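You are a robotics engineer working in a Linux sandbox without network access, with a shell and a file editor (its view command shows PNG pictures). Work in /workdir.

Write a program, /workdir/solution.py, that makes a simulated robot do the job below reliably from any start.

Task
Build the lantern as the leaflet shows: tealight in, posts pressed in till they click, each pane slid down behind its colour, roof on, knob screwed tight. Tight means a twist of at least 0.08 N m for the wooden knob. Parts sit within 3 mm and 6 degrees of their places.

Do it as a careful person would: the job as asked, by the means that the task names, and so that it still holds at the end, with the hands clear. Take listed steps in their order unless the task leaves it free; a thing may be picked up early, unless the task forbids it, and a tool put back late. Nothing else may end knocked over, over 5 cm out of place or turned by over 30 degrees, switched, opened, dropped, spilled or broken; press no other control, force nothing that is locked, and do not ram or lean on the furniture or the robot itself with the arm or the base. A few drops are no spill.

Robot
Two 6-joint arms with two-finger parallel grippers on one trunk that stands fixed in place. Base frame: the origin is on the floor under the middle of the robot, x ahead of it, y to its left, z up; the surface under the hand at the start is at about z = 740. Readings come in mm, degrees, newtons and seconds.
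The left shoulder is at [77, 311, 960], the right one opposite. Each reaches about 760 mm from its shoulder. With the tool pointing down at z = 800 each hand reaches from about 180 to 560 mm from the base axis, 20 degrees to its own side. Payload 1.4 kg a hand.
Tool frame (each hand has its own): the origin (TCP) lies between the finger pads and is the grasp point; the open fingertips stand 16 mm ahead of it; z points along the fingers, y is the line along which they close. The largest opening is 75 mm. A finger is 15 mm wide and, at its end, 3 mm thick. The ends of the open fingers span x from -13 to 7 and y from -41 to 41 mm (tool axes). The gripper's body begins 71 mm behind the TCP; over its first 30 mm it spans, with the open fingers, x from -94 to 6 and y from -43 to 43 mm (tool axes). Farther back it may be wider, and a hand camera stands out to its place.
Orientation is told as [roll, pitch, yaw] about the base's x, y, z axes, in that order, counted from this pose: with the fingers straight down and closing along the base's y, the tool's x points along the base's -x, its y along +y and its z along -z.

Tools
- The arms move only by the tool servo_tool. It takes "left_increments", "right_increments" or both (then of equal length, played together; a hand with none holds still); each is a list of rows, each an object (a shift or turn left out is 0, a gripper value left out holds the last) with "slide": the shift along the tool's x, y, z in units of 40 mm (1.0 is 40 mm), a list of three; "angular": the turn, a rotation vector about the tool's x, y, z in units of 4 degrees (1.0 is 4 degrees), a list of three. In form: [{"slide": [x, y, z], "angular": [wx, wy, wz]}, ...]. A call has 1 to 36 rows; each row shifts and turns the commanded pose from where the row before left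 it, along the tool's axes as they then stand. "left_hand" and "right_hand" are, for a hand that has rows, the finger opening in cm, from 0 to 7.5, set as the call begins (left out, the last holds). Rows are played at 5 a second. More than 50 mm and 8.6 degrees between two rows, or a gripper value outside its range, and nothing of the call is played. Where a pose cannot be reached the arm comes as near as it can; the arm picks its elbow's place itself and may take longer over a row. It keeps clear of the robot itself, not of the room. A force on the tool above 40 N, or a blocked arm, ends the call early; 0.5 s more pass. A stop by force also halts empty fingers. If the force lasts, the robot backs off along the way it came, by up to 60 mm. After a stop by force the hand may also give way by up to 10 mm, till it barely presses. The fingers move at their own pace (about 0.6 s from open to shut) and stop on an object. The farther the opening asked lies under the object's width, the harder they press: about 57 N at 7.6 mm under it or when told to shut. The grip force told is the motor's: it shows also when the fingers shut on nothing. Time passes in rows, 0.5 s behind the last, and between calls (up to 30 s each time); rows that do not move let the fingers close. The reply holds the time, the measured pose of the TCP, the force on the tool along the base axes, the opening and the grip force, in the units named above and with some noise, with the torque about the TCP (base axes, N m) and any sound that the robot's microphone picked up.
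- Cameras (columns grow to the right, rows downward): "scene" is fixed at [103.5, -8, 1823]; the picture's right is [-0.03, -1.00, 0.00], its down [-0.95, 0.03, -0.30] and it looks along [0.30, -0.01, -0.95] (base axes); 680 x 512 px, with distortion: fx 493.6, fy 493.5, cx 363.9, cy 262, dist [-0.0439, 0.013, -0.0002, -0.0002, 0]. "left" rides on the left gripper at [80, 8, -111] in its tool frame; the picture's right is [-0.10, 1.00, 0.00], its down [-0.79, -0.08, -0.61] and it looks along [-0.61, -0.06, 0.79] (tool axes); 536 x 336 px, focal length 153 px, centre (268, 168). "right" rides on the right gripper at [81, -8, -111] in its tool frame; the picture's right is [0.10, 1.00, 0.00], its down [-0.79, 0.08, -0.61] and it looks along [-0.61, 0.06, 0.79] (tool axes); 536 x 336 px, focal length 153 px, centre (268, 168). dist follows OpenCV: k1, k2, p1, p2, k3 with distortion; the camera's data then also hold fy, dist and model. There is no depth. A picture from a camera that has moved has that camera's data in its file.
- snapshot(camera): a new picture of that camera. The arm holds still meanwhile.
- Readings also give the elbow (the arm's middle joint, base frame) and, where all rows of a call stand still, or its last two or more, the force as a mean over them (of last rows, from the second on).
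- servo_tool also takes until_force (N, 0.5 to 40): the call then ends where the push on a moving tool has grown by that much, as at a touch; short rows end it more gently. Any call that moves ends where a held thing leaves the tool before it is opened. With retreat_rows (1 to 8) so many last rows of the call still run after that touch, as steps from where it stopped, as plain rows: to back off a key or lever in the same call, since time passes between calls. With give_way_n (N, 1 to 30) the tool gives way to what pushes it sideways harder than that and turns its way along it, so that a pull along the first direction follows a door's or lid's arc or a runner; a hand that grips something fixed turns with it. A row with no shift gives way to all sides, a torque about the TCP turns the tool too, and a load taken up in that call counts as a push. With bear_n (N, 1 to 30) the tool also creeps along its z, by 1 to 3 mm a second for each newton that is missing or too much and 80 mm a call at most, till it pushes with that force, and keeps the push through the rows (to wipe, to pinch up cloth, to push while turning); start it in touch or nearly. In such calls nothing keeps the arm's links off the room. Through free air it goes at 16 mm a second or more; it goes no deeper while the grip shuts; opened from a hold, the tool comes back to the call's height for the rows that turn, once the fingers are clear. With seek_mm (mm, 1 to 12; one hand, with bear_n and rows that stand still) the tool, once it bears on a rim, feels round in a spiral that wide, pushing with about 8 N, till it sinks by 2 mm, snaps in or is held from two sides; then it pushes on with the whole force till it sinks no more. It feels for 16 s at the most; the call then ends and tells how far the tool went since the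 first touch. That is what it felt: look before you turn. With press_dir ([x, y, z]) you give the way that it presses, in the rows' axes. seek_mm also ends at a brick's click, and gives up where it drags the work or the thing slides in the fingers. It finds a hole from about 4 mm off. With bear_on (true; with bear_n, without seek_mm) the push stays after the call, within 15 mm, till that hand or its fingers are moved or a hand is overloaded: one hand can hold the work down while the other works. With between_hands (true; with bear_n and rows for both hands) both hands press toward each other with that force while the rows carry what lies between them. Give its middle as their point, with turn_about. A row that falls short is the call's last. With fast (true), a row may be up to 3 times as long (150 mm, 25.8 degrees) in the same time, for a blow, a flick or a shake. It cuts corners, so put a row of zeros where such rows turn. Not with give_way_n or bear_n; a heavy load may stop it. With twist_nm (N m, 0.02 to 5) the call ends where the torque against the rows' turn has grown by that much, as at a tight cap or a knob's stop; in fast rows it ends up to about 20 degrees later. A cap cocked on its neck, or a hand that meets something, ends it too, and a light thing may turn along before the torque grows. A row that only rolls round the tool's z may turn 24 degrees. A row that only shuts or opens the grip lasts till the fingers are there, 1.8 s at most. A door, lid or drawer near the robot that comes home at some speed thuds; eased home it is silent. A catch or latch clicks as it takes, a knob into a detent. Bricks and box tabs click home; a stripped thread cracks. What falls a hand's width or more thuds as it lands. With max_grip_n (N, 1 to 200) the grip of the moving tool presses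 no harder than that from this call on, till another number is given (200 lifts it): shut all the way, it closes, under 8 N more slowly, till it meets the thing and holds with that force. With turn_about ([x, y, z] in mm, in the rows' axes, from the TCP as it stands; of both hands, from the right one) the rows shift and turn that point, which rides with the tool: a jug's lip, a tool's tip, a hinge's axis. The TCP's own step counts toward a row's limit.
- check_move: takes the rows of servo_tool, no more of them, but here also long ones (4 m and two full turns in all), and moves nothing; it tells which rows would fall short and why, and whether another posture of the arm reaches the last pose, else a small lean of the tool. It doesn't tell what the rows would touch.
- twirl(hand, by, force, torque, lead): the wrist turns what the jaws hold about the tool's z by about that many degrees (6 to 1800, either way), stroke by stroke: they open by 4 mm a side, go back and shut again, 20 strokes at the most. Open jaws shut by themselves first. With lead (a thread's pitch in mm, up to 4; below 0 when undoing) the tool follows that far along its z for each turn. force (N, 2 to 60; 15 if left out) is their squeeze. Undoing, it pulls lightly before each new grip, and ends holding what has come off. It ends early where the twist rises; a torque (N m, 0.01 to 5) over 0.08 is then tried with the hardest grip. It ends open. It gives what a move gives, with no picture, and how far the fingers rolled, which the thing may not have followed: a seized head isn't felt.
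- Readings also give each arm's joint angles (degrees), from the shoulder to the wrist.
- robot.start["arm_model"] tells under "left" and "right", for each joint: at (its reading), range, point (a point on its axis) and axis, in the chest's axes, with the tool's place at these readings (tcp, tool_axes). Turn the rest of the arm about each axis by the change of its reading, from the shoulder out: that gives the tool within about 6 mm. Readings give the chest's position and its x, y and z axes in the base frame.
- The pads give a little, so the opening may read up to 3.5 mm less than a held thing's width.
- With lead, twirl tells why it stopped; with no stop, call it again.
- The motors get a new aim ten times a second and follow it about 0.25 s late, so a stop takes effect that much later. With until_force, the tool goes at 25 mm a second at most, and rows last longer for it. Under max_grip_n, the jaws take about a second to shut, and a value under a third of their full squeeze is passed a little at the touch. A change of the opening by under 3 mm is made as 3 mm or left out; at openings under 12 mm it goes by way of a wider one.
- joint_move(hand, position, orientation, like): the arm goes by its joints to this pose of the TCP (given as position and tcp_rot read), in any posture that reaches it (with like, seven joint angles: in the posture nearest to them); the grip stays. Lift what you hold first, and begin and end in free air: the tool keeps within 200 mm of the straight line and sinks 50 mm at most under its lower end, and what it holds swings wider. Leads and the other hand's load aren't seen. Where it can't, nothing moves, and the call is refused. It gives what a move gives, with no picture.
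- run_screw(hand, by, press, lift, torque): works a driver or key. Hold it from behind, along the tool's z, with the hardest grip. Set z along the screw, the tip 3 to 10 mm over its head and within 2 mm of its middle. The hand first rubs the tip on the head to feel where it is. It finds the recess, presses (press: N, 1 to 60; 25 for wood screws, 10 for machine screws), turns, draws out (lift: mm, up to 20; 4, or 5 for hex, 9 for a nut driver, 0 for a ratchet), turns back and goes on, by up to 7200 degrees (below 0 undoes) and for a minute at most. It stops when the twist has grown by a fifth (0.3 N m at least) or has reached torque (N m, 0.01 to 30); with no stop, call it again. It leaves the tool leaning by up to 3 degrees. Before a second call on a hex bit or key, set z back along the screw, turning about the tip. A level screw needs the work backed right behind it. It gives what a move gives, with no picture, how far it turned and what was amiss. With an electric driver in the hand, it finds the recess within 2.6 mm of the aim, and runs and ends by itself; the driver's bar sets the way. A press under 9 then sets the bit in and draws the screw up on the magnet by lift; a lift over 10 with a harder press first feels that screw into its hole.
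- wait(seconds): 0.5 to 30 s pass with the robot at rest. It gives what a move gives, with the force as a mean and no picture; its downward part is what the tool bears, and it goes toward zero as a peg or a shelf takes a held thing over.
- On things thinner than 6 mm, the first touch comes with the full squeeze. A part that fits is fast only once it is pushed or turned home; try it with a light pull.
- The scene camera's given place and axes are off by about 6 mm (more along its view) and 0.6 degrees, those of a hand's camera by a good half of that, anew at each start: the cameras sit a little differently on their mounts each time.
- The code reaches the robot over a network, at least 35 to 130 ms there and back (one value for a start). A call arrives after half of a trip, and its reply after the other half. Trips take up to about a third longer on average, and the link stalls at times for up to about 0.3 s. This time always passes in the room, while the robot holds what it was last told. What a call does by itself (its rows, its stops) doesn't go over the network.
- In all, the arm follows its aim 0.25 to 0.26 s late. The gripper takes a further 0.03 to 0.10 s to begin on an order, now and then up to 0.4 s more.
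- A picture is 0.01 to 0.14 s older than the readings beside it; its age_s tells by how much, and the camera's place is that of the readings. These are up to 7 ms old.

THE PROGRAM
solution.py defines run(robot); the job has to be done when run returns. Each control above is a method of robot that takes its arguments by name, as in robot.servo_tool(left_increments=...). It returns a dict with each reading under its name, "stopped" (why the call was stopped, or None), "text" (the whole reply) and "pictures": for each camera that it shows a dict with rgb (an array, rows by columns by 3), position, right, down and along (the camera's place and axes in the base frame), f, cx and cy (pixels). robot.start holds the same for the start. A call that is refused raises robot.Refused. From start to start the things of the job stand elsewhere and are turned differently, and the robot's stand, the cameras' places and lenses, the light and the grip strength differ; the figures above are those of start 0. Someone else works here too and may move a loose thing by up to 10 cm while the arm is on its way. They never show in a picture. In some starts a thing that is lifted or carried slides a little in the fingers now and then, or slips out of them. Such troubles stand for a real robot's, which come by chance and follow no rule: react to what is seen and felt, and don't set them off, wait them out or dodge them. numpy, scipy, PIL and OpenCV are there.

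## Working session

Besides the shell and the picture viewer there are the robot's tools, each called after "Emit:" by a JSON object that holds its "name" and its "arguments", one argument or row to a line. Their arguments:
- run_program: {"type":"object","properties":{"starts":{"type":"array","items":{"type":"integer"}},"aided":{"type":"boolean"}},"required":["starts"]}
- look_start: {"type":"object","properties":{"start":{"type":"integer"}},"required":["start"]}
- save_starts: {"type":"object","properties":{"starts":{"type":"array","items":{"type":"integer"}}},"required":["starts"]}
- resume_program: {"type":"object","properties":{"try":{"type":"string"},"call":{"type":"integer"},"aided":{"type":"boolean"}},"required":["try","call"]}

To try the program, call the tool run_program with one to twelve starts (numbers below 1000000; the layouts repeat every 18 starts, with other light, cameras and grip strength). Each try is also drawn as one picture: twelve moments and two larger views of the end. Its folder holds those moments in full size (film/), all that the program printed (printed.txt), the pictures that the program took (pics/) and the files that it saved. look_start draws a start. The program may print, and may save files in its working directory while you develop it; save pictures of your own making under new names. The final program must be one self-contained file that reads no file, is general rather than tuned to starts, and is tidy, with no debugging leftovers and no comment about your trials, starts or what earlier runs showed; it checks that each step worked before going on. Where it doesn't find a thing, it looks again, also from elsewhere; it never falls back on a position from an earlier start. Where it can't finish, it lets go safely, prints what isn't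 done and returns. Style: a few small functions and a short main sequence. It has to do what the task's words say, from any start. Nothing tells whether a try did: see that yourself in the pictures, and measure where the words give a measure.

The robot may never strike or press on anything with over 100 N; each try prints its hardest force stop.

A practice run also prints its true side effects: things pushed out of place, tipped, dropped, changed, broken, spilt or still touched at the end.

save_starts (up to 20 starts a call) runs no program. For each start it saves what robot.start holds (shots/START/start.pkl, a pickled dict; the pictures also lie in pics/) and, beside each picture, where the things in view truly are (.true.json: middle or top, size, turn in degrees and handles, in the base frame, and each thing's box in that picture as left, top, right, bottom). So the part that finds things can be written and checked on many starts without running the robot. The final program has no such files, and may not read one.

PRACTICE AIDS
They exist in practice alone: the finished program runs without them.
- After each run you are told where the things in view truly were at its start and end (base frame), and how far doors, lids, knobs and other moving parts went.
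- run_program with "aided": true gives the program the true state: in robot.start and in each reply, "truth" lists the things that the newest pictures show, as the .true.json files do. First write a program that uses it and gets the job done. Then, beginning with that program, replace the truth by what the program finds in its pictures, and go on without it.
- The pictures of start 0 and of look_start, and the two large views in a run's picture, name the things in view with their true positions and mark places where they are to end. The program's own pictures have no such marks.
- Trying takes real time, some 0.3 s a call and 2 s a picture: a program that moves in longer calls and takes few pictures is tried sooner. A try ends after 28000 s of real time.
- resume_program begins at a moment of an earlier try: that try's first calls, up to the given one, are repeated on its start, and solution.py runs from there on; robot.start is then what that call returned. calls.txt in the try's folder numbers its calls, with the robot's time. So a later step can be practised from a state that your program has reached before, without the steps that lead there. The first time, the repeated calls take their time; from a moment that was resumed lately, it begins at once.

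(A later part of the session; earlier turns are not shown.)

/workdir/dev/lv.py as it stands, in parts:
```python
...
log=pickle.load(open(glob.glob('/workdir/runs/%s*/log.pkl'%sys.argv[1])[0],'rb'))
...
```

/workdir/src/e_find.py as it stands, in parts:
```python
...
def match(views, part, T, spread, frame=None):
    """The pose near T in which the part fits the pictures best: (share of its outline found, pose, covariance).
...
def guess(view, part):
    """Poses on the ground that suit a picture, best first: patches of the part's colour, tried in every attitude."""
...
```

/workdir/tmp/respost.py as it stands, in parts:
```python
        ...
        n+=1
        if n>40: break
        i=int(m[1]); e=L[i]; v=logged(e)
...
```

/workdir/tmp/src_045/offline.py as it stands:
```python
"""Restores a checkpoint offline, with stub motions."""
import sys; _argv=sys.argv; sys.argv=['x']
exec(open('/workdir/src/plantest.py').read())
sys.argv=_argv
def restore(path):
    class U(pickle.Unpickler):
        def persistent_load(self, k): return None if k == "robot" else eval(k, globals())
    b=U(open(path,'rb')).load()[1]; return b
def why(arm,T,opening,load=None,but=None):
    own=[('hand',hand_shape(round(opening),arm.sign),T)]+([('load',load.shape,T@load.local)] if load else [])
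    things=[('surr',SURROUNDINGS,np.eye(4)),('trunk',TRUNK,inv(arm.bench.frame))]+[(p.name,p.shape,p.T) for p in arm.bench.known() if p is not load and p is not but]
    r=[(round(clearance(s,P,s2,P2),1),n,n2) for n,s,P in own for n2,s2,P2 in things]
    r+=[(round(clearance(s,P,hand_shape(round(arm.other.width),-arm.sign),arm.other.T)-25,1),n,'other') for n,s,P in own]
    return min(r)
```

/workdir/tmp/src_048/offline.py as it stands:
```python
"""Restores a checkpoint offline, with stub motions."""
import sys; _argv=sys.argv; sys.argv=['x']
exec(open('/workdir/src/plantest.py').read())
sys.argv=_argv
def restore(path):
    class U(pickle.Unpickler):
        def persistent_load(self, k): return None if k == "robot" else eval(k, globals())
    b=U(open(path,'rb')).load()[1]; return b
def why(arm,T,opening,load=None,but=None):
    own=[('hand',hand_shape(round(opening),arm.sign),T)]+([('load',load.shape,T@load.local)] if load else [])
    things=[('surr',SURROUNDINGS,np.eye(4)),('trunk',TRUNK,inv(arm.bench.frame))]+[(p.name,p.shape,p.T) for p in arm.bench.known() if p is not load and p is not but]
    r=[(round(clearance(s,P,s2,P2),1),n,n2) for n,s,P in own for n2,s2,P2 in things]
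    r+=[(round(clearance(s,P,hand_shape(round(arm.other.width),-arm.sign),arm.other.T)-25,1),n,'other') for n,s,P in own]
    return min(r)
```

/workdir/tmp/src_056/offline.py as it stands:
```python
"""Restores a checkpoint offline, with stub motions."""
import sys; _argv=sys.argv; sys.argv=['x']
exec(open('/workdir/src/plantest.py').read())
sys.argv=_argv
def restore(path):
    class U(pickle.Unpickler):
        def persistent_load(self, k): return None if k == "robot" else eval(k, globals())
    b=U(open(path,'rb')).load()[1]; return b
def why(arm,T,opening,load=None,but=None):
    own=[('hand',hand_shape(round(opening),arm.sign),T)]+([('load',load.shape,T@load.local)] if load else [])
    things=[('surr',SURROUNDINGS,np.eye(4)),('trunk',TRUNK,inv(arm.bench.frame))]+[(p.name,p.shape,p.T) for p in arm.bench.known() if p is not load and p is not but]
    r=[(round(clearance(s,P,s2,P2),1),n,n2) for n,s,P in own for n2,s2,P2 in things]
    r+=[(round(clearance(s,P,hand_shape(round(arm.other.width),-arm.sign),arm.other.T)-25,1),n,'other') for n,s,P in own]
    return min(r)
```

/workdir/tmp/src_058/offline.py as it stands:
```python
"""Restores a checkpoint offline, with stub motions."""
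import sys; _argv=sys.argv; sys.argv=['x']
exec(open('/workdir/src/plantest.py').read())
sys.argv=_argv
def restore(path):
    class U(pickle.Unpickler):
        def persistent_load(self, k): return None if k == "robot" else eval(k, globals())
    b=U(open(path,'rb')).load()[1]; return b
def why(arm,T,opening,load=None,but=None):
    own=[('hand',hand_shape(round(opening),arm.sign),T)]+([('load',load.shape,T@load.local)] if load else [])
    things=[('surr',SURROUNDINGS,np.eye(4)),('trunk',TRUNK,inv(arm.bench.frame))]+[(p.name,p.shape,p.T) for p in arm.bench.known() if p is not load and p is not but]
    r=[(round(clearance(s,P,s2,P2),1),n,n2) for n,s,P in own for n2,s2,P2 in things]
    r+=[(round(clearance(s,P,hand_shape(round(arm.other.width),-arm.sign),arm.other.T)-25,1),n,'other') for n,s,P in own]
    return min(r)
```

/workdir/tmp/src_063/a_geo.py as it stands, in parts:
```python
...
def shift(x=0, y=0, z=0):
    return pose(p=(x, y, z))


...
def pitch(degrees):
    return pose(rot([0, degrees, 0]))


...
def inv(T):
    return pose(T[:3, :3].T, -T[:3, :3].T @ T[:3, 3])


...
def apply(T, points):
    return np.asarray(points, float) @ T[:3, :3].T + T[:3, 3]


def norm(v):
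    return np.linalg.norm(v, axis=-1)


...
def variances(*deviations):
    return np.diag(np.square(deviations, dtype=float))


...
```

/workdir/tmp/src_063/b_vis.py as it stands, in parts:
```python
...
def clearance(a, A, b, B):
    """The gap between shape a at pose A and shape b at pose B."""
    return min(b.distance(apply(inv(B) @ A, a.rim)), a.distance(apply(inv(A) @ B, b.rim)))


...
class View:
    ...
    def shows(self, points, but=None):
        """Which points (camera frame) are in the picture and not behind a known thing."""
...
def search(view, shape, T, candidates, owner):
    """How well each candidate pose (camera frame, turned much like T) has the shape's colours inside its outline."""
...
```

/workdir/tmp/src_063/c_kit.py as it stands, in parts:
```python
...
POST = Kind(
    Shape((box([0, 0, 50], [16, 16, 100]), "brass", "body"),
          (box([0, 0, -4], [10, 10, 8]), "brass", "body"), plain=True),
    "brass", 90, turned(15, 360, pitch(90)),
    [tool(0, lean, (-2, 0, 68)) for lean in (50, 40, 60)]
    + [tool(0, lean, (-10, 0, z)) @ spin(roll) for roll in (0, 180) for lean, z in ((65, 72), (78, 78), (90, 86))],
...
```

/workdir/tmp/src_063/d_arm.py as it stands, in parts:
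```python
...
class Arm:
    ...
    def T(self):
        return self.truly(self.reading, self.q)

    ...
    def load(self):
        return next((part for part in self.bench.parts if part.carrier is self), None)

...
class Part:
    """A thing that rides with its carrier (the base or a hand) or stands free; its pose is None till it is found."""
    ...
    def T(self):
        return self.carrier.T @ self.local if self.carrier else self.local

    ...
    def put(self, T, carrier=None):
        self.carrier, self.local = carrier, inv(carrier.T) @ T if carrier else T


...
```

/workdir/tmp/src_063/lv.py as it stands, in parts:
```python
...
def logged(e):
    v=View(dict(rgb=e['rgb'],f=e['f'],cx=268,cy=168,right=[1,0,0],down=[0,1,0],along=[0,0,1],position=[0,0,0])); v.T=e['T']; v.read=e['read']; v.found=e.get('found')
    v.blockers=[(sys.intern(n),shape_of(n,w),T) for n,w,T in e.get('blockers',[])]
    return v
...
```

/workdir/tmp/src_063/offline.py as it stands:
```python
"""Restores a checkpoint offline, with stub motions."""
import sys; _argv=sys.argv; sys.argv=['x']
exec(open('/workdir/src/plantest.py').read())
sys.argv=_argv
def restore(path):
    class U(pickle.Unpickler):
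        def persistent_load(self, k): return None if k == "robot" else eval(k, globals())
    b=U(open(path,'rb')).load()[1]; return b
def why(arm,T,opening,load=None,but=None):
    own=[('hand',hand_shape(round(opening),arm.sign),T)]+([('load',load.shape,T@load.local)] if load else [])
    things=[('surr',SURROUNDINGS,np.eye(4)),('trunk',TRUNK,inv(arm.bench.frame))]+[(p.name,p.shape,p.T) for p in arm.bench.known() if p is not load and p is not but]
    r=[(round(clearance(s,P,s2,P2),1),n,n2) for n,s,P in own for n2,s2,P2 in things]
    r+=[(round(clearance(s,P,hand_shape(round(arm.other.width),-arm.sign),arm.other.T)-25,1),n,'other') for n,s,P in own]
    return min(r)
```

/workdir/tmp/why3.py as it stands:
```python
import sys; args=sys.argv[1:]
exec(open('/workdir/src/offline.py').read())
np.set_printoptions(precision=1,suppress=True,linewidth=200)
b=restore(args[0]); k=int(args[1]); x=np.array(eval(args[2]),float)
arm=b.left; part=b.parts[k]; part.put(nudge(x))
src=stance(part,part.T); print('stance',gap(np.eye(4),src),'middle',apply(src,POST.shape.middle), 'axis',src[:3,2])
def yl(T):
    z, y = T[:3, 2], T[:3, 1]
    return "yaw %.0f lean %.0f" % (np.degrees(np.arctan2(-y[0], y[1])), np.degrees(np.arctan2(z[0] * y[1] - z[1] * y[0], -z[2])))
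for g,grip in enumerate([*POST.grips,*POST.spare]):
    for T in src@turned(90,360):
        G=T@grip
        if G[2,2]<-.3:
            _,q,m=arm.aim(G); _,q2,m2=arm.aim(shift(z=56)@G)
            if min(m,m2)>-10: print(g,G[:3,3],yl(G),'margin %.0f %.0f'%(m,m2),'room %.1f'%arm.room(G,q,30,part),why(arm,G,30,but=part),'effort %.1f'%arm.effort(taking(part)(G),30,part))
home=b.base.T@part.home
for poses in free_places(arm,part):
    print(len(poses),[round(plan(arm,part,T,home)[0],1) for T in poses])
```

```bash
cd /workdir; for s in 113 104 103; do echo "=== $s"; grep -v "look [lr]\|swing\|sink\|fingers [lr]\|settled\|press \|base?" runs/064_start$s/printed.txt | cut -c1-170 | awk '/DROP/{p=1} p' | grep -v "confirm post.*tilt [0-3]$\|watch post.*tilt [0-9]$" | head -48; done
```

```text
=== 113
[193 212s] DROP post [ 78.9 315.3  23.9]
dropped on purpose; trying again
[200 222s]    spot roof 55 True [-35.8 220.3 -19.2  -0.4   0.1   8.1] [72.3 72.3 69.7 53.4 11.4  9.8]
[202 224s]    spot roof 56 True [-37.8 220.4 -18.5  -0.1  -1.    8.1] [69.7 69.2 65.4 47.9 72. ]
[204 226s]    spot knob 57 True [ -2.1 357.7  -7.1  15.1  88.9 -15.2] [88.4 74.3 88.4 67.6 87.3 52.8]
[206 231s]    spot knob 58 True [ -3.1 358.5  -7.3  14.4  89.  -14.6] [88.8 80.5 90.4 79.  86.2 76.4 90. ]
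[208 234s]    spot post 59 False None [61.4 59.3 36.6 56.7 42.2 56.3  0.   0.7]
[210 237s]    spot post 60 True [ -1.2 283.4   2.   63.   69.5 -63.5] [61.1 64.8 58.  60.1 33.3 38.8  1.5  0.4]
[212 239s]    spot post 61 True [-27.8 309.4  -9.5  11.4  84.2 -15.7] [83.5 73.8 70.9 61.1 34.  46.9 56.2]
[212 239s]   plan post 10.3 yaw -18 lean -7 -> yaw 0 lean 78 cpu 24
[214 242s]      confirm post [62] 0.41 (0.41 0.40) moved [-0.7 -0.6 -0.5 -0.3 -2.3 -1.7] | est [ 15.2 295.1  -5.7] true [ 21. 293.  -4.] tilt 99
[216 244s]      confirm post [63] 0.37 (0.37 0.37) moved [-1.8  0.5 -0.2  0.3  0.  -0.2] | est [ 13.5 295.6  -5.9] true [ 21. 293.  -4.] tilt 99
[218 245s]      confirm post [64] 0.50 (0.50 0.50) moved [-0.5  0.3 -1.2  3.2 -0.7  0.2] | est [ 14.8 295.3  -7. ] true [ 21. 293.  -4.] tilt 99
[224 252s]      watch post [65] 0.54 (0.54 0.54) moved [ 0.8  0.1  0.1 -0.1  0.2  0.5] | est [ 16.4 300.5  46.2] true [ 22. 298.  48.] tilt 99
[229 260s]      watch post [66, 67] 0.63 (0.63 0.70) moved [ 2.2  0.1 -0.8 -0.1 -0.1  0.5] | est [-44.2  44.8  78.8] true [-45.  44.  87.] tilt 178
[232 262s]      watch post [68, 69] 0.65 (0.65 0.66) moved [ 0.3  0.1 -0.4 -0.1 -0.6  0.4] | est [-45.3  45.8  59.9] true [-46.  45.  68.] tilt 178
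[255 287s]      watch post [70, 71] 0.63 (0.63 0.65) moved [ 0.7  0.1 -1.3 -0.1  1.1  0.5] | est [-44.3  44.   60.9] true [-44.  43.  70.] tilt 180
[258 289s]      watch post [72, 73] 0.64 (0.64 0.65) moved [ 0.3  0.2 -0.3 -0.1  0.2  0.5] | est [-47.   45.9  58.7] true [-47.  45.  68.] tilt 179
[281 313s]      watch post [74, 75] 0.62 (0.62 0.64) moved [ 0.1  0.2 -0.7 -0.1  0.9  0.5] | est [-43.9  46.2  62.1] true [-43.  46.  71.] tilt 179
[284 315s]      watch post [76, 77] 0.61 (0.61 0.60) moved [ 0.1  0.2  0.1 -0.1  0.1  0.5] | est [-43.3  44.3  61. ] true [-42.  44.  71.] tilt 179
[306 339s]      watch post [78, 79] 0.58 (0.58 0.62) moved [-0.2  0.1  0.  -0.1  0.9  0.4] | est [-42.6  43.5  62.6] true [-42.  43.  73.] tilt 178
[309 341s]      watch post [80, 81] 0.61 (0.61 0.63) moved [ 0.2  0.2 -0.5 -0.1  0.7  0.5] | est [-45.2  45.7  58.9] true [-44.  45.  69.] tilt 178
[333 366s]      watch post [82, 83] 0.55 (0.55 0.65) moved [-0.1  0.1 -0.1 -0.   0.6  0.3] | est [-41.3  47.5  62.9] true [-41.  47.  73.] tilt 178
[336 368s]      watch post [84, 85] 0.60 (0.60 0.63) moved [-0.1  0.1  0.1 -0.   0.4  0.3] | est [-46.7  44.9  59.7] true [-45.  45.  70.] tilt 178
[360 394s]      watch post [86, 87] 0.58 (0.58 0.61) moved [ 0.   0.2 -0.6 -0.   1.1  0.3] | est [-46.3  44.6  62.4] true [-45.  44.  73.] tilt 178
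[363 395s]      watch post [88, 89] 0.62 (0.62 0.61) moved [ 0.3  0.1 -0.5 -0.   0.4  0.4] | est [-44.   43.5  59. ] true [-42.  42.  70.] tilt 178
[385 419s]      watch post [90, 91] 0.63 (0.63 0.63) moved [-0.3  0.2  0.4 -0.   0.1  0.2] | est [-39.   45.2  62.3] true [-38.  45.  73.] tilt 178
[388 421s]      watch post [92, 93] 0.57 (0.57 0.62) moved [-1.4  0.1 -0.1  0.   0.9  0.2] | est [-44.8  47.9  60.6] true [-43.  48.  70.] tilt 177
[411 445s]      watch post [94, 95] 0.56 (0.56 0.59) moved [-0.3  0.2 -0.3 -0.   0.9  0.3] | est [-45.2  46.9  63.2] true [-44.  46.  72.] tilt 178
the post sits askew in the fingers; trying again
[432 474s]    spot post 96 True [-43.9  44.7  -1.    0.   -2.9  -0.9] [56.2 59.3 56.2 57.6 47.1 52.6 80.9  2.3]
[436 480s]    spot post 97 True [-45.4  44.4   0.4  -0.1  -1.5  -0.5] [62.5 56.8 57.2 54.2 40.2 26.8 85.2]
[436 480s]   plan post 1.0 yaw -1 lean 51 -> yaw -0 lean 50 cpu 39
[439 483s]      confirm post [98] 0.84 (0.84 0.86) moved [ 1.6  0.3 -0.7 -0.2 -0.5  0.9] | est [-45.   44.8  45.6] true [-43.  44.  55.] tilt 180
[441 484s]      confirm post [99] 0.88 (0.88 0.90) moved [ 0.6 -0.1 -0.1  0.2  0.6 -0.3] | est [-44.4  44.7  45.5] true [-43.  44.  55.] tilt 180
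[443 486s]      confirm post [100] 0.89 (0.89 0.90) moved [-0.3  0.1  0.4 -0.   0.6  0.3] | est [-44.7  44.8  45.9] true [-43.  44.  55.] tilt 180
[448 491s]      watch post [101, 102] 0.66 (0.66 0.65) moved [-0.6  0.   0.8 -0.1 -0.4  0.2] | est [-44.8  45.5  99.8] true [-44.  44. 109.] tilt 179
[451 492s]      watch post [103, 104] 0.65 (0.65 0.65) moved [ 0.3  0.  -0.2 -0.1  0.4  0.2] | est [-45.2  45.6  81.4] true [-44.  45.  90.] tilt 178
[454 494s]      watch post [105, 106] 0.67 (0.67 0.69) moved [-0.1  0.  -0.  -0.1 -0.2  0.1] | est [-45.3  46.1  60.8] true [-44.  45.  70.] tilt 179
[478 519s]      watch post [107, 108] 0.62 (0.62 0.64) moved [-0.4 -0.  -0.7  0.1  0.6 -0.1] | est [-39.9  45.8  62.7] true [-39.  45.  72.] tilt 175
[481 521s]      watch post [109, 110] 0.69 (0.69 0.67) moved [ 0.7 -0.  -0.8  0.   1.2 -0.1] | est [-45.8  46.7  60.2] true [-43.  46.  69.] tilt 174
[504 545s]      watch post [111, 112] 0.58 (0.58 0.63) moved [ 0.7  0.1 -1.3  0.   1.3 -0. ] | est [-43.5  45.3  63. ] true [-41.  44.  73.] tilt 173
[507 546s]      watch post [113, 114] 0.63 (0.63 0.61) moved [ 0.9  0.1 -0.2  0.   1.4 -0. ] | est [-44.8  44.   61.1] true [-41.  43.  71.] tilt 172
[530 572s]      watch post [115, 116] 0.52 (0.52 0.53) moved [-0.7  0.  -0.2  0.1 -0.  -0.1] | est [-39.8  42.7  62.4] true [-38.  41.  73.] tilt 169
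[533 573s]      watch post [117, 118] 0.49 (0.49 0.53) moved [ 0.   0.  -1.   0.1  0.6 -0.1] | est [-43.7  47.7  60.2] true [-41.  46.  70.] tilt 168
[556 598s]      watch post [119, 120] 0.46 (0.30 0.46) moved [-3.6  0.1  2.5 -0.  17.4  0.1] | est [-40.2  46.6  64.6] true [-37.  46.  73.] tilt 164
[559 599s]      watch post [121, 122] 0.61 (0.61 0.61) moved [ 0.1  0.1 -0.1 -0.1 -0.1  0.2] | est [-47.1  43.7  60. ] true [-46.  43.  69.] tilt 179
[583 625s]      watch post [123, 124] 0.62 (0.62 0.66) moved [ 0.6  0.1 -0.9 -0.   2.1  0.1] | est [-44.2  43.9  63.3] true [-43.  43.  73.] tilt 178
=== 104
[71 93s] DROP post [ 61.4 133.3  31.1]
dropped on purpose; trying again
[78 103s]    spot roof 25 True [-35.7 220.8 -19.   -0.6  -0.    8.1] [77.  76.5 76.2 61.8  3.7  2.6]
[80 105s]    spot roof 26 True [-35.9 220.7 -18.6   0.2  -0.5   8.1] [70.4 78.5 76.3 40.9  6.9  6.9 78.7]
[82 107s]    spot knob 27 True [ 19.2 325.   -6.8 -85.   58.1  84.4] [84.1 84.7 61.8 57.4 57.  81.4]
[84 110s]    spot knob 28 True [ 20.2 325.6  -7.6 -86.5  55.8  87.1] [84.  84.7 84.4 82.  46.2 76.3 84.2]
[87 116s]    spot post 29 True [ 52.6 130.4  -4.8  -1.6  87.6   2.7] [75.6 76.5 58.9 57.  77.2 71.7 39.7 57.5]
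[89 119s]    spot post 30 False [ 52.6 130.4  -4.8  -1.6  87.6   2.7] [70.5 53.5 65.4 66.5 42.3 32.  52.8]
[91 122s]    spot post 31 True [ 63.9 130.1  -1.1  -1.6  93.6   1.8] [79.5 79.1 62.5 69.2 60.2 54.5 41.2 50. ]
[93 125s]    spot post 32 False [ 63.9 130.1  -1.1  -1.6  93.6   1.8] [62.6 59.7 57.9 69.6 45.6 44.3 39.4]
[96 129s]    spot post 33 False None [40.3 39.  30.5 55.5 24.1 50.4  2.6  7.9]
[98 132s]    spot post 34 False None [63.6 60.9 29.  24.7 25.9 30.3  9.8  6.1]
[100 135s]    spot post 35 True [107.7 117.9 -19.8  -0.8  93.1  -8.3] [73.4 73.5 66.4 67.2 71.8 69.3 14.6 10.9]
[103 140s]    spot post 36 False [107.7 117.9 -19.8  -0.8  93.1  -8.3] [70.  52.7 66.  33.7 43.5 50.9  0.5]
[106 145s]    spot post 37 True [  -8.6  278.4   -1.7  117.6    7.3 -132.1] [48.7 38.8 48.  35.7 48.1 47.7  0.  14.9]
[108 150s]    spot post 38 False [  -8.6  278.4   -1.7  117.6    7.3 -132.1] [61.8 54.7 55.4 58.4 56.6 47.7 34.8]
[110 155s]    spot post 39 True [ 148.1  149.5  -21.7  102.    19.5 -144.3] [62.1 65.4 61.3 73.9 48.3 54.1 14.  15.8]
[112 158s]    spot post 40 False [ 148.1  149.5  -21.7  102.    19.5 -144.3] [78.6 51.4 62.8 60.8 65.7 64.1 34.3]
[117 169s]    spot post 41 True [  6.1 -13.7  15.   83.3  58.5 -84.2] [58.2 55.6 51.3 47.7 45.4 62.8 13.3 30.3]
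[119 173s]    spot post 42 True [ 158.1  159.3   -7.2  117.8   17.1 -122.6] [76.1 67.2 67.  68.1 63.2 53.1  2.4]
[121 180s]   plan post inf  cpu 28
no grip takes the post to its place; trying again
[125 187s]    spot post 43 True [ 62.  130.2  -5.7  -1.7  87.5   0.4] [85.2 81.  62.6 59.7 61.  58.1 33.3 41.6]
[127 190s]    spot post 44 False [ 62.  130.2  -5.7  -1.7  87.5   0.4] [61.  41.7 39.9 69.4 53.  59.7 52.1]
[129 192s]    spot post 45 True [ 66.3 130.1  -4.4  -1.3  89.6   2.3] [79.2 73.5 62.9 58.6 54.5 51.4 43.9 50.1]
[131 196s]    spot post 46 False [ 66.3 130.1  -4.4  -1.3  89.6   2.3] [62.8 58.9 58.4 71.4 61.1 47.8 52. ]
[135 201s]    spot post 47 False None [38.  42.  34.8 50.1 27.6 53.4 22.8  7.7]
[137 203s]    spot post 48 False None [62.7 64.9 24.  26.8 26.3 27.9 29.8  3.3]
[139 206s]    spot post 49 False None [75.6 72.9 65.8 72.5 68.3 69.3 27.3 16.8]
[141 209s]    spot post 50 True [-105.4  268.8    9.2   -3.5   96.     5.8] [48.  35.5 49.9 49.7 49.3 34.2 25.5 18.5]
[143 214s]    spot post 51 False [-105.4  268.8    9.2   -3.5   96.     5.8] [57.7 53.9 59.7 52.4 56.3 51.6 42.1]
[145 219s]    spot post 52 True [ 164.1  148.7   -6.1  124.2   14.4 -126.5] [56.1 59.  72.3 66.  42.9 81.9 63.4 18. ]
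[147 223s]    spot post 53 False [ 164.1  148.7   -6.1  124.2   14.4 -126.5] [78.9 72.1 62.4 59.6 57.7 57.1 51.7]
[152 233s]    spot post 54 True [ -31.5 -114.9   31.2  -59.3   92.1   49.3] [63.3 48.8 51.4 64.3 37.  44.1 39.5 29.5]
[155 238s]    spot post 55 False [ -31.5 -114.9   31.2  -59.3   92.1   49.3] [71.2 37.8 66.  51.4 55.2 49.   0.1]
[157 243s]    spot post 56 False None [26.9 16.3 10.7  8.6 13.9 21.5 24.4 32.4]
[159 246s]    spot post 57 True [ 155.9  172.9   -3.2  113.8   24.8 -117.2] [21.1 25.9 42.2 43.4 14.7 43.  62.   9.3]
[162 251s]    spot post 58 False [ 155.9  172.9   -3.2  113.8   24.8 -117.2] [51.5 53.  52.9 50.1 63.8 51.9 40.2]
[165 258s]    spot post 59 True [ 151.1  176.2   -2.4  113.3   26.9 -115.5] [35.9 55.4 51.2 47.4 51.7 21.4 47.3  9.3]
[168 264s]    spot post 60 False [ 151.1  176.2   -2.4  113.3   26.9 -115.5] [55.9 60.3 59.2 66.5 45.2 46.8 52.2]
[170 268s]    spot post 61 True [ 159.4  156.1   -7.3  118.4   17.3 -122.4] [57.5 55.8 58.5 55.1 49.2 49.8 65.1 14.6]
[172 272s]    spot post 62 False [ 159.4  156.1   -7.3  118.4   17.3 -122.4] [62.2 61.5 67.6 64.8 56.5 58.4 12.5]
[177 282s]    spot post 63 True [ 63.6 132.7  12.1  -2.2 110.2  -3.6] [83.7 77.1 53.9 78.7 54.4 53.4 33.4 39.6]
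[179 285s]    spot post 64 True [ 63.  130.4  -1.2   7.8  87.4   1. ] [52.5 51.4 55.6 41.3 36.  50.  41.8]
[179 285s]   plan post inf  cpu 54
[181 291s]      confirm post [65] 0.61 (0.25 0.61) moved [10.8  6.4  0.7  1.1 -0.9  7.1] | est [119.7 133.1   1.3] true [104. 133.  12.] tilt 75
[183 293s]      confirm post [66] 0.65 (0.65 0.73) moved [-1.6  2.3  3.5 -1.8 -0.1  0.5] | est [118.1 135.4   4.7] true [104. 133.  12.] tilt 75
[185 294s]      confirm post [67] 0.57 (0.57 0.64) moved [-0.8 -0.3  2.7  0.4  0.6  0.3] | est [117.3 135.1   7.5] true [104. 133.  12.] tilt 75
=== 103
[189 201s] DROP post [ 30.  318.4  42.8]
dropped on purpose; trying again
[195 209s]    spot roof 55 True [-35.6 220.6 -19.4  -0.4   0.    8.1] [75.6 75.6 73.6 55.7  3.2  0.5]
[197 211s]    spot roof 56 True [-37.8 220.4 -17.6   1.2  -1.4   8.3] [74.7 75.3 67.3 30.  75.8]
[199 213s]    spot knob 57 True [ 20.5 370.5 -20.2   0.2  -0.3   0.3] [88.  76.8 75.8 84.3 82.1 63.6]
[202 217s]    spot knob 58 True [ 20.5 371.3 -20.4   0.3  -0.7   1. ] [89.7 49.4 46.4 52.6 44.8 46.9 90.4]
[204 219s]    spot post 59 True [-94.  260.5   5.1  -8.9  92.5   9.2] [66.  61.5 61.2 59.7 44.3 50.4 23.4 32.5]
[206 224s]    spot post 60 False [-94.  260.5   5.1  -8.9  92.5   9.2] [62.3 64.  64.3 59.9 30.4 28.5 48.7]
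[208 228s]    spot post 61 True [-96.2 263.2   2.4  -5.5  90.5   6.7] [62.  60.3 58.  63.6 49.6 52.  24.  29.9]
[210 232s]    spot post 62 False [-96.2 263.2   2.4  -5.5  90.5   6.7] [41.  36.9 35.9 50.8 19.5 25.2 47.1]
[212 235s]    spot post 63 False None [45.9 52.1 51.4 53.9 45.6 31.4 39.5 32.1]
[214 238s]    spot post 64 False None [32.2 23.7 27.1 27.2 26.5 24.5  4.5  9.1]
[216 240s]    spot post 65 False None [26.2 28.  27.1 23.9 22.5 31.7  9.6  9.1]
[218 243s]    spot post 66 True [ -11.8  278.6    0.   119.2    9.5 -131. ] [40.3 39.9 53.3 51.4 54.8 53.4  0.   0. ]
[220 248s]    spot post 67 False [ -11.8  278.6    0.   119.2    9.5 -131. ] [62.6 66.6 65.3 60.4 26.3 30.3 37. ]
[222 253s]    spot post 68 True [   7.3  171.9    1.5  114.9   10.3 -127.8] [50.6 22.  17.6 51.7 53.9 20.9  0.   6.5]
[224 258s]    spot post 69 True [ -4.  292.3   6.5  63.4  74.7 -63. ] [53.8 75.2 71.  87.  86.  72.2 22.4]
[224 258s]   plan post inf  cpu 31
[227 268s]      confirm post [70] 0.51 (0.51 0.51) moved [ 5.4 -5.5 -8.1  3.6  4.5  0.4] | est [  8.2 241.2  -2.6] true [ 87. 318.   1.] tilt 116
[229 270s]      confirm post [71] 0.51 (0.51 0.52) moved [ 1.1 -0.4 -0.6  0.5 -3.7 -0.9] | est [  9.3 240.9  -3.2] true [ 87. 318.   1.] tilt 116
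[231 271s]      confirm post [72] 0.47 (0.47 0.48) moved [ 0.2  0.  -1.5  0.5 -1.3 -0.2] | est [  9.5 240.9  -4.7] true [ 87. 318.   1.] tilt 116
the post is not in the fingers; trying again
[237 281s]    spot post 73 True [ -6.6 272.7   0.6  62.5  80.5 -61.7] [27.3 25.2 25.7 18.4 26.  18.2 64.2 43.7]
[239 284s]    spot post 74 False [ -6.6 272.7   0.6  62.5  80.5 -61.7] [65.4 56.9 28.2 34.2 41.2 30.9 57.2]
[241 287s]    spot post 75 True [ -5.9 273.5   0.7  62.5  80.6 -61.6] [33.4 32.1 29.4 24.5 32.  31.8 62.5 45.1]
[243 290s]    spot post 76 False [ -5.9 273.5   0.7  62.5  80.6 -61.6] [30.8 34.1 46.8 52.3 28.  33.2 56.8]
[245 293s]    spot post 77 True [ -7.2 280.1   1.   62.3  80.  -62.1] [51.3 55.5 49.  51.4 31.1 31.1 63.4 55.9]
[247 296s]    spot post 78 False [ -7.2 280.1   1.   62.3  80.  -62.1] [33.1 35.7 39.7 45.1 48.5 29.7 55.9]
[249 300s]    spot post 79 True [ -6.5 281.7   1.9  65.6  80.7 -62.9] [28.7 24.8 27.  34.4 26.9 38.2 54.1 43. ]
[251 304s]    spot post 80 False [ -6.5 281.7   1.9  65.6  80.7 -62.9] [33.8 44.9 35.2 44.2 46.8 26.4 49.5]
[253 306s]    spot post 81 True [ -8.8 271.7   0.   61.6  80.7 -61.1] [24.2 20.1 26.7 16.4 24.1 30.6 64.9 33.6]
[255 309s]    spot post 82 False [ -8.8 271.7   0.   61.6  80.7 -61.1] [30.7 28.  21.6 16.5 48.9 47.5 56.7]
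[257 313s]    spot post 83 True [-15.1 278.9  -0.4  60.7  80.2 -61. ] [40.6 41.4 55.8 49.7 54.  57.6 65.5 41.8]
[259 316s]    spot post 84 False [-15.1 278.9  -0.4  60.7  80.2 -61. ] [62.2 59.6 30.8 28.1 11.8 11.4 54.1]
[261 319s]    spot post 85 True [   8.7  171.7    1.   119.4   13.8 -128.5] [49.8 21.8 54.2 22.6 25.3 52.2 50.2 37.1]
[263 325s]    spot post 86 True [ -3.8 293.8   6.2  63.6  75.6 -62.9] [53.9 74.9 71.4 84.4 83.9 66.4 28.5]
[263 325s]   plan post inf  cpu 54
[266 335s]      confirm post [87] 0.40 (0.40 0.48) moved [ 5.5 -4.  -7.8  0.7 -2.6 -0.6] | est [  8.6 244.4  -3.2] true [ 88. 318.   1.] tilt 116
the post is not where it was; trying again
[270 341s]    spot post 88 True [ 137.7  319.4  -24.9   94.1    0.6 -152.6] [48.  38.8 46.9 51.8 57.2 48.  33.6 33.6]
[272 345s]    spot post 89 False [ 137.7  319.4  -24.9   94.1    0.6 -152.6] [63.  45.6 35.6 49.9 59.8 50.  62.9]
[274 349s]    spot post 90 True [ 151.3  309.4  -20.2 -102.8    1.8  135.7] [54.8 60.6 31.9 30.5 30.3 28.6 36.9 36.9]
[276 353s]    spot post 91 False [ 151.3  309.4  -20.2 -102.8    1.8  135.7] [62.  45.  43.7 36.  45.6 35.5 49.8]
[278 357s]    spot post 92 True [-10.3 288.5   5.5  63.8  73.8 -62.3] [43.5 32.7 34.4 37.3 33.7 36.5 53.1 53.1]
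[280 359s]    spot post 93 False [-10.3 288.5   5.5  63.8  73.8 -62.3] [57.3 69.5 47.4 40.6 42.6 25.5 55.1]
[282 362s]    spot post 94 True [-11.3 291.9   7.   64.2  77.9 -59.1] [38.9 43.7 35.9 26.2 24.1 50.6 51.7 51.7]
[284 366s]    spot post 95 False [-11.3 291.9   7.   64.2  77.9 -59.1] [38.  44.5 42.3 35.1 15.3 35.3 35.2]
[286 368s]    spot post 96 True [ 61.7 323.9   8.5  10.3 107.2  -4.3] [42.6 46.2 54.4 63.3 28.1 26.1 37.4 37.4]
```

```bash
cd /workdir; for d in runs/0[2-6]*; do if ! grep -q "DROP" $d/printed.txt 2>/dev/null; then grep -H "not in the fingers\|left the\|thud" $d/printed.txt | head -2 | cut -c1-170; fi; done; ls -d runs/0[2-6]* | wc -l; python tmp/why3.py runs/064_start110/cp_64.pkl 1 "[56.5,138.7,3.5,1.5,96.8,-3.4]" | tail -5
```

```text
runs/024_start2/printed.txt:[437 777s]    !!  ['heard: thud']
runs/036_start52/printed.txt:[150 161s]    !! stopped in row 7 (left hand): the held thing left the tool; the commanded pose is now the measured one []
runs/036_start52/printed.txt:the post is not in the fingers; trying again
runs/037_start52/printed.txt:[148 160s]    !! stopped in row 8 (left hand): the held thing left the tool; the commanded pose is now the measured one []
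runs/044_start80/printed.txt:[145 165s]    !! stopped in row 1 (left hand): the held thing left the tool; the commanded pose is now the measured one []
runs/057_start200/printed.txt:[407 438s]    !! stopped in row 5 (left hand): the held thing left the tool; the commanded pose is now the measured one []
runs/062_start235/printed.txt:the post is not in the fingers; trying again
runs/062_start235/printed.txt:[74 93s]    !! stopped in row 1 (left hand): the held thing left the tool; the commanded pose is now the measured one []
runs/062_start271/printed.txt:[389 423s]    !! stopped in row 5 (left hand): the held thing left the tool; the commanded pose is now the measured one []
233
12 [inf, inf, np.float64(5.4), np.float64(5.0), inf, inf, inf, inf, np.float64(5.0), np.float64(5.2), np.float64(5.8), inf]
12 [inf, np.float64(6.1), np.float64(5.5), np.float64(5.0), np.float64(5.1), inf, inf, inf, np.float64(5.8), np.float64(5.0), np.float64(5.4), inf]
10 [np.float64(5.1), np.float64(5.0), np.float64(5.0), np.float64(9.0), inf, np.float64(11.8), np.float64(5.0), np.float64(5.0), np.float64(5.2), np.float64(5.3)]
9 [np.float64(5.1), np.float64(5.0), np.float64(5.8), inf, inf, np.float64(11.0), np.float64(5.0), np.float64(5.4), np.float64(5.5)]
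6 [inf, inf, inf, inf, np.float64(6.7), inf]
```

```bash
cd /workdir; grep -v "look [lr]\|swing\|settled\|press \|base?" runs/064_start104/printed.txt | cut -c1-200 | awk '/^.185 /{p=1} p' | grep -v "confirm post.*tilt [0-3]$\|watch post.*tilt [0-9]$\|sink.*tilt [0-9]$" | head -60
cat > tmp/flip4.py <<'EOF'
import sys,re; runs=sys.argv[1:]; sys.argv=['x']
exec(open('/workdir/src/lv.py').read())
for d in sorted(sum([glob.glob('/workdir/runs/%s*'%r) for r in runs],[])):
    L=pickle.load(open(d+'/log.pkl','rb')); out=[]
    for l in open(d+'/printed.txt'):
        m=re.search(r'watch post \[(\d+), (\d+)\].*tilt (\d+)',l)
        if m and len(out)<12:
            es=[L[int(m[1])],L[int(m[2])]]; vs=[logged(e) for e in es]; mk=[k for k in es[0]['marks'] if k['name']=='post'][-2]; T=mk['T']
            for v in vs: v.blockers=[b for b in v.blockers if b[0]!='post' or norm((v.T@b[2])[:3,3]-mk['T0'][:3,3])>8]
            p=Part('post',POST.shape,None,POST); fr=es[0]['tool']; sp=variances(1,.3,1,.3,1,.3)
            r=[match(vs,p,P,sp,fr)[0] for P in (T,T@shift(z=100)@pitch(180),T@shift(z=92)@pitch(180))]
            out.append('%s%+.0f/%+.0f'%('U' if int(m[3])>90 else '',100*(r[1]-r[0]),100*(r[2]-r[0])))
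    print(d[-12:],' '.join(out),flush=True)
EOF
python tmp/flip4.py 064_start113 064_start100 064_start107 064_start111 064_start117 060_start216 047_start104 047_start111
```

```text
[185 294s]      confirm post [67] 0.57 (0.57 0.64) moved [-0.8 -0.3  2.7  0.4  0.6  0.3] | est [117.3 135.1   7.5] true [104. 133.  12.] tilt 75
[189 299s]     fingers l 0 -> 15.0 56.8
[191 301s]      watch post [68] 0.59 (0.41 0.59) moved [ 9.3  0.2 -3.4  0.1 -1.9  0.2] | est [106.2 135.9  59. ] true [103. 135.  66.] tilt 75
[194 306s]      watch post [69] 0.47 (0.47 0.47) moved [ 0.3  0.1 -0.1  0.  -0.2  0.1] | est [-174.4  198.4   14.9] true [-173.  195.   23.] tilt 79
[196 308s]      watch post [70] 0.56 (0.56 0.55) moved [-0.   0.2 -0.3  0.1 -0.   0.1] | est [-171.1  199.4   -3.7] true [-169.  196.    4.] tilt 79
[198 310s]       sink [-0.7  0.6 12.2] [-0.   0.2 -0. ] lag [-1.6  0.7  0.3] limit 5.7 F [0.3 1.  1.7] [-0.1  0.4  0.2] -8.9] true [-169.  196.   -1.] tilt 79
[199 311s]       sink [ 0.3 -0.2  9.1] [-0.  -0.1 -0.1] lag [-1.1  0.2  0.8] limit 5.7 F [ 0.6 -0.1  2.3] [0.1 0.3 0.3] 11.9] true [-168.  196.   -4.] tilt 79
[200 312s]       sink [ 0.2 -0.2  5.2] [-0.  -0.1 -0. ] lag [-1.   0.1  0.3] limit 5.7 F [ 1.3 -0.6 -0.4] [0.2 0.3 0.2] 15.8] true [-168.  196.   -8.] tilt 79
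[201 314s]       sink [ 0.  -0.1  1.8] [-0.   0.1  0. ] lag [-1.1  0.1  0.4] limit 5.7 F [-4.1  2.5  2.4] [0.1 0.3 0.2] 19.3] true [-168.  196.  -11.] tilt 79
[203 316s]     fingers l 30 -> 30.1 0.0
[208 323s]    spot post 71 True [-191.4  158.5  -23.   -59.2   69.6   31.5] [75.6 74.9 72.2 68.5 69.3 65.9 39.1  0. ]
[210 327s]    spot post 72 True [-188.5  157.3  -22.9  -58.4   69.8   32.8] [70.1 66.5 68.1 70.6 53.2 48.6 74.1]
[210 327s]   plan post 4.7 yaw 61 lean -24 -> yaw -0 lean 65 cpu 62
[212 333s]      confirm post [73] 0.16 (0.16 0.25) moved [-1.5  0.3  0.7  0.5  0.1  0.4] | est [-167.6  197.8  -21.7] true [-168.  197.  -21.] tilt 90
[214 334s]      confirm post [74] 0.15 (0.15 0.24) moved [-1.8 -0.3  0.5  0.5 -0.4  0.5] | est [-167.9  197.1  -21.9] true [-168.  197.  -21.] tilt 90
[216 336s]      confirm post [75] 0.22 (0.22 0.26) moved [-1.5 -0.5  0.2 -0.4  0.2 -0.2] | est [-167.6  196.9  -22.2] true [-168.  197.  -21.] tilt 90
[218 339s]     fingers l 0 -> 15.4 56.9
[220 342s]      watch post [76] 0.02 (0.02 0.07) moved [ 1.   0.   1.   0.   0.3 -0. ] | est [-166.   196.7   32.9] true [-165.  195.   32.] tilt 90
[222 347s]    !! stopped in row 5 (left hand): the held thing left the tool; the commanded pose is now the measured one []
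the left arm met something; trying again
[223 349s]     fingers l 0 -> 0.0 42.2
[225 351s] ===== post 2
[225 351s]   plan post inf  cpu 65
no grip takes the post to its place; trying again
[229 362s]    spot post 77 True [ 70.8 195.6  -7.5   0.2  -0.2   0.8] [58.  50.8 45.8 50.7 53.2 51.7 80.7]
[231 366s]    spot post 78 True [ 70.3 195.8  -7.6   0.2  -0.2   0.6] [43.9 37.  35.1 45.  36.8 34.8 87.6]
[231 366s]   plan post inf  cpu 74
no grip takes the post to its place; trying again
[235 380s]    spot post 79 True [ 70.  196.3  -7.7   0.1   0.    0.6] [49.8 50.5 53.6 39.3 26.2 48.1 81.8]
[237 385s]    spot post 80 True [ 70.7 195.8  -7.1   0.1   0.2   0.6] [40.6 39.  45.5 34.  39.5 44.7 86.3]
[237 385s]   plan post inf  cpu 84
no grip takes the post to its place; trying again
[241 399s]    spot post 81 True [ 70.7 196.3  -7.2   0.1   0.5   1.7] [48.  46.1 48.2 49.4 45.4 47.1 81.4]
[243 403s]    spot post 82 True [ 69.6 196.5  -7.8   0.    0.7   2.5] [43.7 41.6 48.8 42.4 45.  40.3 81. ]
[243 403s]   plan post inf  cpu 95
no grip takes the post to its place; trying again
[245 414s] ===== post 3
[245 414s]   plan post 1.0 yaw -0 lean 50 -> yaw -0 lean 50 cpu 102
[255 423s]     fingers l 0 -> 15.4 57.5
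[280 451s]    !!  ['heard: snap']
[283 456s]     fingers l 30 -> 30.4 0.0
[286 458s] ===== post 4
[286 458s]   plan post 1.0 yaw -0 lean 50 -> yaw 0 lean 50 cpu 106
[297 469s]     fingers l 0 -> 15.4 57.3
[319 493s]    !!  ['heard: snap']
[322 499s]     fingers l 30 -> 30.4 0.1
[325 500s] ===== post 1
[329 506s]    spot post 103 True [ 78.7 112.2  -4.2  61.   82.8 -54.9] [50.7 47.8 62.4 69.3 47.4 41.1  2.   0. ]
[331 509s]    spot post 104 True [ 78.  113.   -3.3  61.3  79.4 -57. ] [78.8 83.2 36.  36.  62.2 49.9 60.9]
[331 509s]   plan post inf  cpu 111
no grip takes the post to its place; trying again
[335 516s]    spot post 105 True [ 78.9 113.1  -3.   63.9  79.5 -58.1] [51.9 41.1 31.8 51.3 45.2 45.  63.7  0. ]
[338 520s]    spot post 106 True [ 77.9 112.9  -3.3  60.6  80.7 -57. ] [79.2 83.  40.8 35.7 59.2 36.7 57.9]
[338 520s]   plan post inf  cpu 115
no grip takes the post to its place; trying again
[342 528s]    spot post 107 True [ 78.4 112.6  -3.   62.2  81.4 -57.3] [36.7 38.8 48.9 44.  37.2 37.9 66.2  0. ]
[344 530s]    spot post 108 True [ 68.9 127.2  -3.4  60.9  77.  -59.6] [78.9 53.1 69.5 42.9 73.6 39.6 52.4]
[344 530s]   plan post inf  cpu 118
no grip takes the post to its place; trying again
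[348 538s]    spot post 109 True [ 77.  117.7  -1.8  63.8  75.7 -62. ] [71.9 58.5 44.6 49.9 63.4 61.1 51.1  0. ]
047_start104 -5/-9 +2/+0
047_start111 -6/-13 -10/-11 -3/-7 -6/-11 -3/-8 -9/-12
060_start216 -8/-15 -10/-16 -5/-11 -4/-9 -2/-2 +0/+6 -5/+2 -6/-10 -1/-5 +0/-12
064_start100 -8/-13 -6/-12 -4/-9 -2/-11 -2/-13 -4/-15 -4/-5 +2/-0
064_start107 -3/-6 +3/-6 -4/-3 +2/-3 -4/-5 -4/-11 -7/-10 -3/-7 -1/-8 -3/-6
064_start111 -5/-11 -8/-2 -3/-12 -5/-11 U+4/-3 U+5/-0 U+5/-6 U+9/-3 U+3/-1 U+2/-0 U-1/-1 U-1/+1
064_start113 -7/-15 -6/-10 -7/-11 -2/-12 -4/-11 -5/-12 U+3/-7 U+2/-7 U+9/+3 U+10/+1 U+6/-2 U+4/-0
064_start117 -6/-13 -7/-10 -8/-13 -4/-5 -1/-6 -7/-7 -4/-10 -8/-14 -8/-10 -2/-5
```

```bash
cd /workdir; cat > tmp/vd.py <<'EOF'
def spot(view, part, likely, least):
    def has_room(T, lift, gap=-2):
        return all(clearance(part.shape, shift(z=lift) @ T, shape, view.T @ P) > gap
                   for owner, shape, P in view.blockers if owner is not part)
    def in_sight(T):
        return view.shows(apply(inv(view.T) @ T, part.shape.rim), part).mean() > .35
    spread, handled, guesses, n = variances(4, 4, 2, part.kind.tilt, part.kind.tilt, 6), part.source is not None, [], 0
    for T in guess(view, part):
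        ray = view.T[:3, 3] - apply(T, part.shape.middle)
        ray /= ray[2]
        for P in [shift(*ray * z) @ T for z in ((0, 8, 16) if handled else (0,))]:
            if n < 6 and has_room(P, 9) and in_sight(P):
                n += 1
                propped = handled and not has_room(P, 15, 12)
                loose = spread + propped * block_diag(np.outer(ray, ray) * 36, variances(7, 7, 0))
                guesses.append(match([view], part, P, loose))
                if propped and n <= LEAN:
                    for a in (-20, 20):
                        M = shift(*part.shape.middle)
                        guesses.append(match([view], part, shift(*ray * 10) @ P @ M @ pitch(a) @ inv(M), loose))
                break
    matches = [match([view], part, T, spread) for T in likely]
    matches += [m for m in guesses if has_room(m[1], 4 if handled else 9)]
    found, T, spread = max([m for m in matches if in_sight(m[1])], key=first, default=(0, None, None))
    if found > least:
        part.put(T)
        part.spread = spread
    return found > least
LEAN=0
EOF
(cat tmp/vd.py; echo "LEAN=3") > tmp/ve.py
sed -i 's/if n>40: break/if n>22: break/' tmp/respost.py
export OMP_NUM_THREADS=1
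python tmp/respost.py tmp/vd.py 047 062_start235 063 064 > tmp/rb.txt 2>&1 &
python tmp/respost.py tmp/ve.py 047 062_start235 063 064 > tmp/rc.txt 2>&1; wait; cat tmp/rb.txt tmp/rc.txt
python - <<'EOF'
import pickle
A={x[:2]:x for x in pickle.load(open('/workdir/tmp/respost_va.py.pkl','rb'))}
for v in 'de':
  D={x[:2]:x for x in pickle.load(open('/workdir/tmp/respost_v%s.py.pkl'%v,'rb'))}
  for name,S in (('a',A),(v,D)):
    out=[S[k] for k in D if k in A]
    for close in (False,True):
        o=[x for x in out if x[2]==close]
        print(name,'close' if close else 'far  ','n',len(o),'good',sum(x[3] and x[4]<9 for x in o),'near',sum(x[3] and 9<=x[4]<30 for x in o),'false',sum(x[3] and x[4]>=30 for x in o),'none',sum(not x[3] for x in o))
EOF
```

```text
far   n 229 good 74 near 54 false 58 none 43
close n 180 good 75 near 13 false 11 none 81
close not good: [('047/100', 58, 9, 5), ('047/102', 44, 41, 41), ('047/104', 37, 33, 2), ('047/110', 44, 10, 4), ('047/110', 49, 9, 5), ('062/235', 41, 9, 0), ('063/103', 70, 115, 26), ('063/105', 40, 17, 13), ('063/107', 57, 43, 9), ('063/107', 59, 43, 12), ('063/107', 61, 44, 15), ('063/107', 66, 58, 8), ('063/107', 69, 55, 17), ('063/107', 73, 27, 8), ('063/235', 69, 325, 0), ('063/235', 71, 10, 7), ('064/103', 69, 110, 25), ('064/104', 40, 49, 16), ('064/104', 42, 26, 13), ('064/107', 42, 9, 0), ('064/110', 33, 10, 11), ('064/110', 37, 12, 10), ('064/111', 78, 16, 0), ('064/117', 64, 16, 10)]
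far   n 229 good 86 near 50 false 68 none 25
close n 180 good 82 near 12 false 11 none 75
close not good: [('047/102', 44, 41, 41), ('047/104', 37, 33, 2), ('047/110', 44, 10, 4), ('047/110', 49, 9, 5), ('063/103', 70, 115, 26), ('063/105', 40, 17, 13), ('063/107', 57, 43, 9), ('063/107', 59, 43, 12), ('063/107', 61, 44, 15), ('063/107', 66, 58, 8), ('063/107', 69, 55, 17), ('063/107', 73, 27, 8), ('063/235', 69, 325, 0), ('063/235', 71, 10, 7), ('064/103', 69, 110, 25), ('064/104', 40, 49, 16), ('064/104', 42, 26, 13), ('064/107', 42, 9, 0), ('064/110', 33, 10, 11), ('064/110', 37, 12, 10), ('064/111', 78, 16, 0), ('064/117', 44, 14, 24), ('064/117', 64, 16, 10)]
a far   n 137 good 48 near 30 false 33 none 26
a close n 110 good 38 near 15 false 9 none 48
d far   n 137 good 47 near 31 false 35 none 24
d close n 110 good 46 near 7 false 9 none 48
a far   n 137 good 48 near 30 false 33 none 26
a close n 110 good 38 near 15 false 9 none 48
e far   n 137 good 55 near 27 false 39 none 16
e close n 110 good 51 near 5 false 9 none 45
```

```bash
cd /workdir; grep -v "look [lr]\|settled\|press \|base?" runs/064_start113/printed.txt | cut -c1-210 | awk '/^.6[1-9][0-9] /{p=1} p' | grep -v "sink.*\[-*0\.[0-9]" | head -70
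```

```text
[610 653s]      watch post [127, 128] 0.60 (0.60 0.63) moved [ 0.4  0.1  0.  -0.   0.6  0.2] | est [-38.4  42.5  61.8] true [-38.  42.  72.] tilt 177
[613 654s]      watch post [129, 130] 0.55 (0.55 0.58) moved [ 0.2  0.1 -0.7 -0.   0.7  0.1] | est [-44.7  46.7  59.8] true [-42.  47.  70.] tilt 176
[637 680s]      watch post [131, 132] 0.66 (0.55 0.66) moved [-2.9  0.2  0.5  0.   5.6  0.3] | est [-41.7  48.1  65.7] true [-40.  47.  74.] tilt 176
the post sits askew in the fingers; trying again
[638 682s]     fingers l 0 -> 15.1 59.9
[639 684s]     swing lack 0.31 2 [-41.5  75.5  84. ]
[640 685s]     swing l [-41.4  75.9 123.7] yaw 0 lean 77 lag [ 0.   0.4 -0.4]
[641 687s]     swing l [-54.4 130.7  65.1] yaw 1 lean 77 lag [-0.6  0.9 -0.8]
[648 693s]    !!  ['left hand out of reach, approached as far as the arm can: row 1 (row 1: joint 4 at its end (1 is at the shoulder); short by 4.0 mm and 1.0 degrees)']
the left arm cannot reach its aim; trying again
[649 695s]     fingers l 0 -> 15.1 60.2
[651 698s]     swing l [-53.1 128.9  66.1] yaw 1 lean 77 lag [ 0.5 -0.8  0.2]
[659 706s]    !!  ['left hand out of reach, approached as far as the arm can: row 2 (row 2: joint 4 at its end (1 is at the shoulder); short by 4.0 mm and 1.0 degrees)']
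Stopped, as the left arm cannot reach its aim. Not fitted: post, yellow pane, green pane, red pane, blue pane, roof, knob.
[661 708s]     swing l [-52.3 129.2  66. ] yaw 0 lean 77 lag [ 1.4 -0.6  0.1]
[668 715s]    !!  ['left hand out of reach, approached as far as the arm can: row 3 (row 3: joint 4 at its end (1 is at the shoulder); short by 4.0 mm and 1.0 degrees)']
[668 715s] END cpu 50 wall 982 
                                                                                                                                                                                                                  
```

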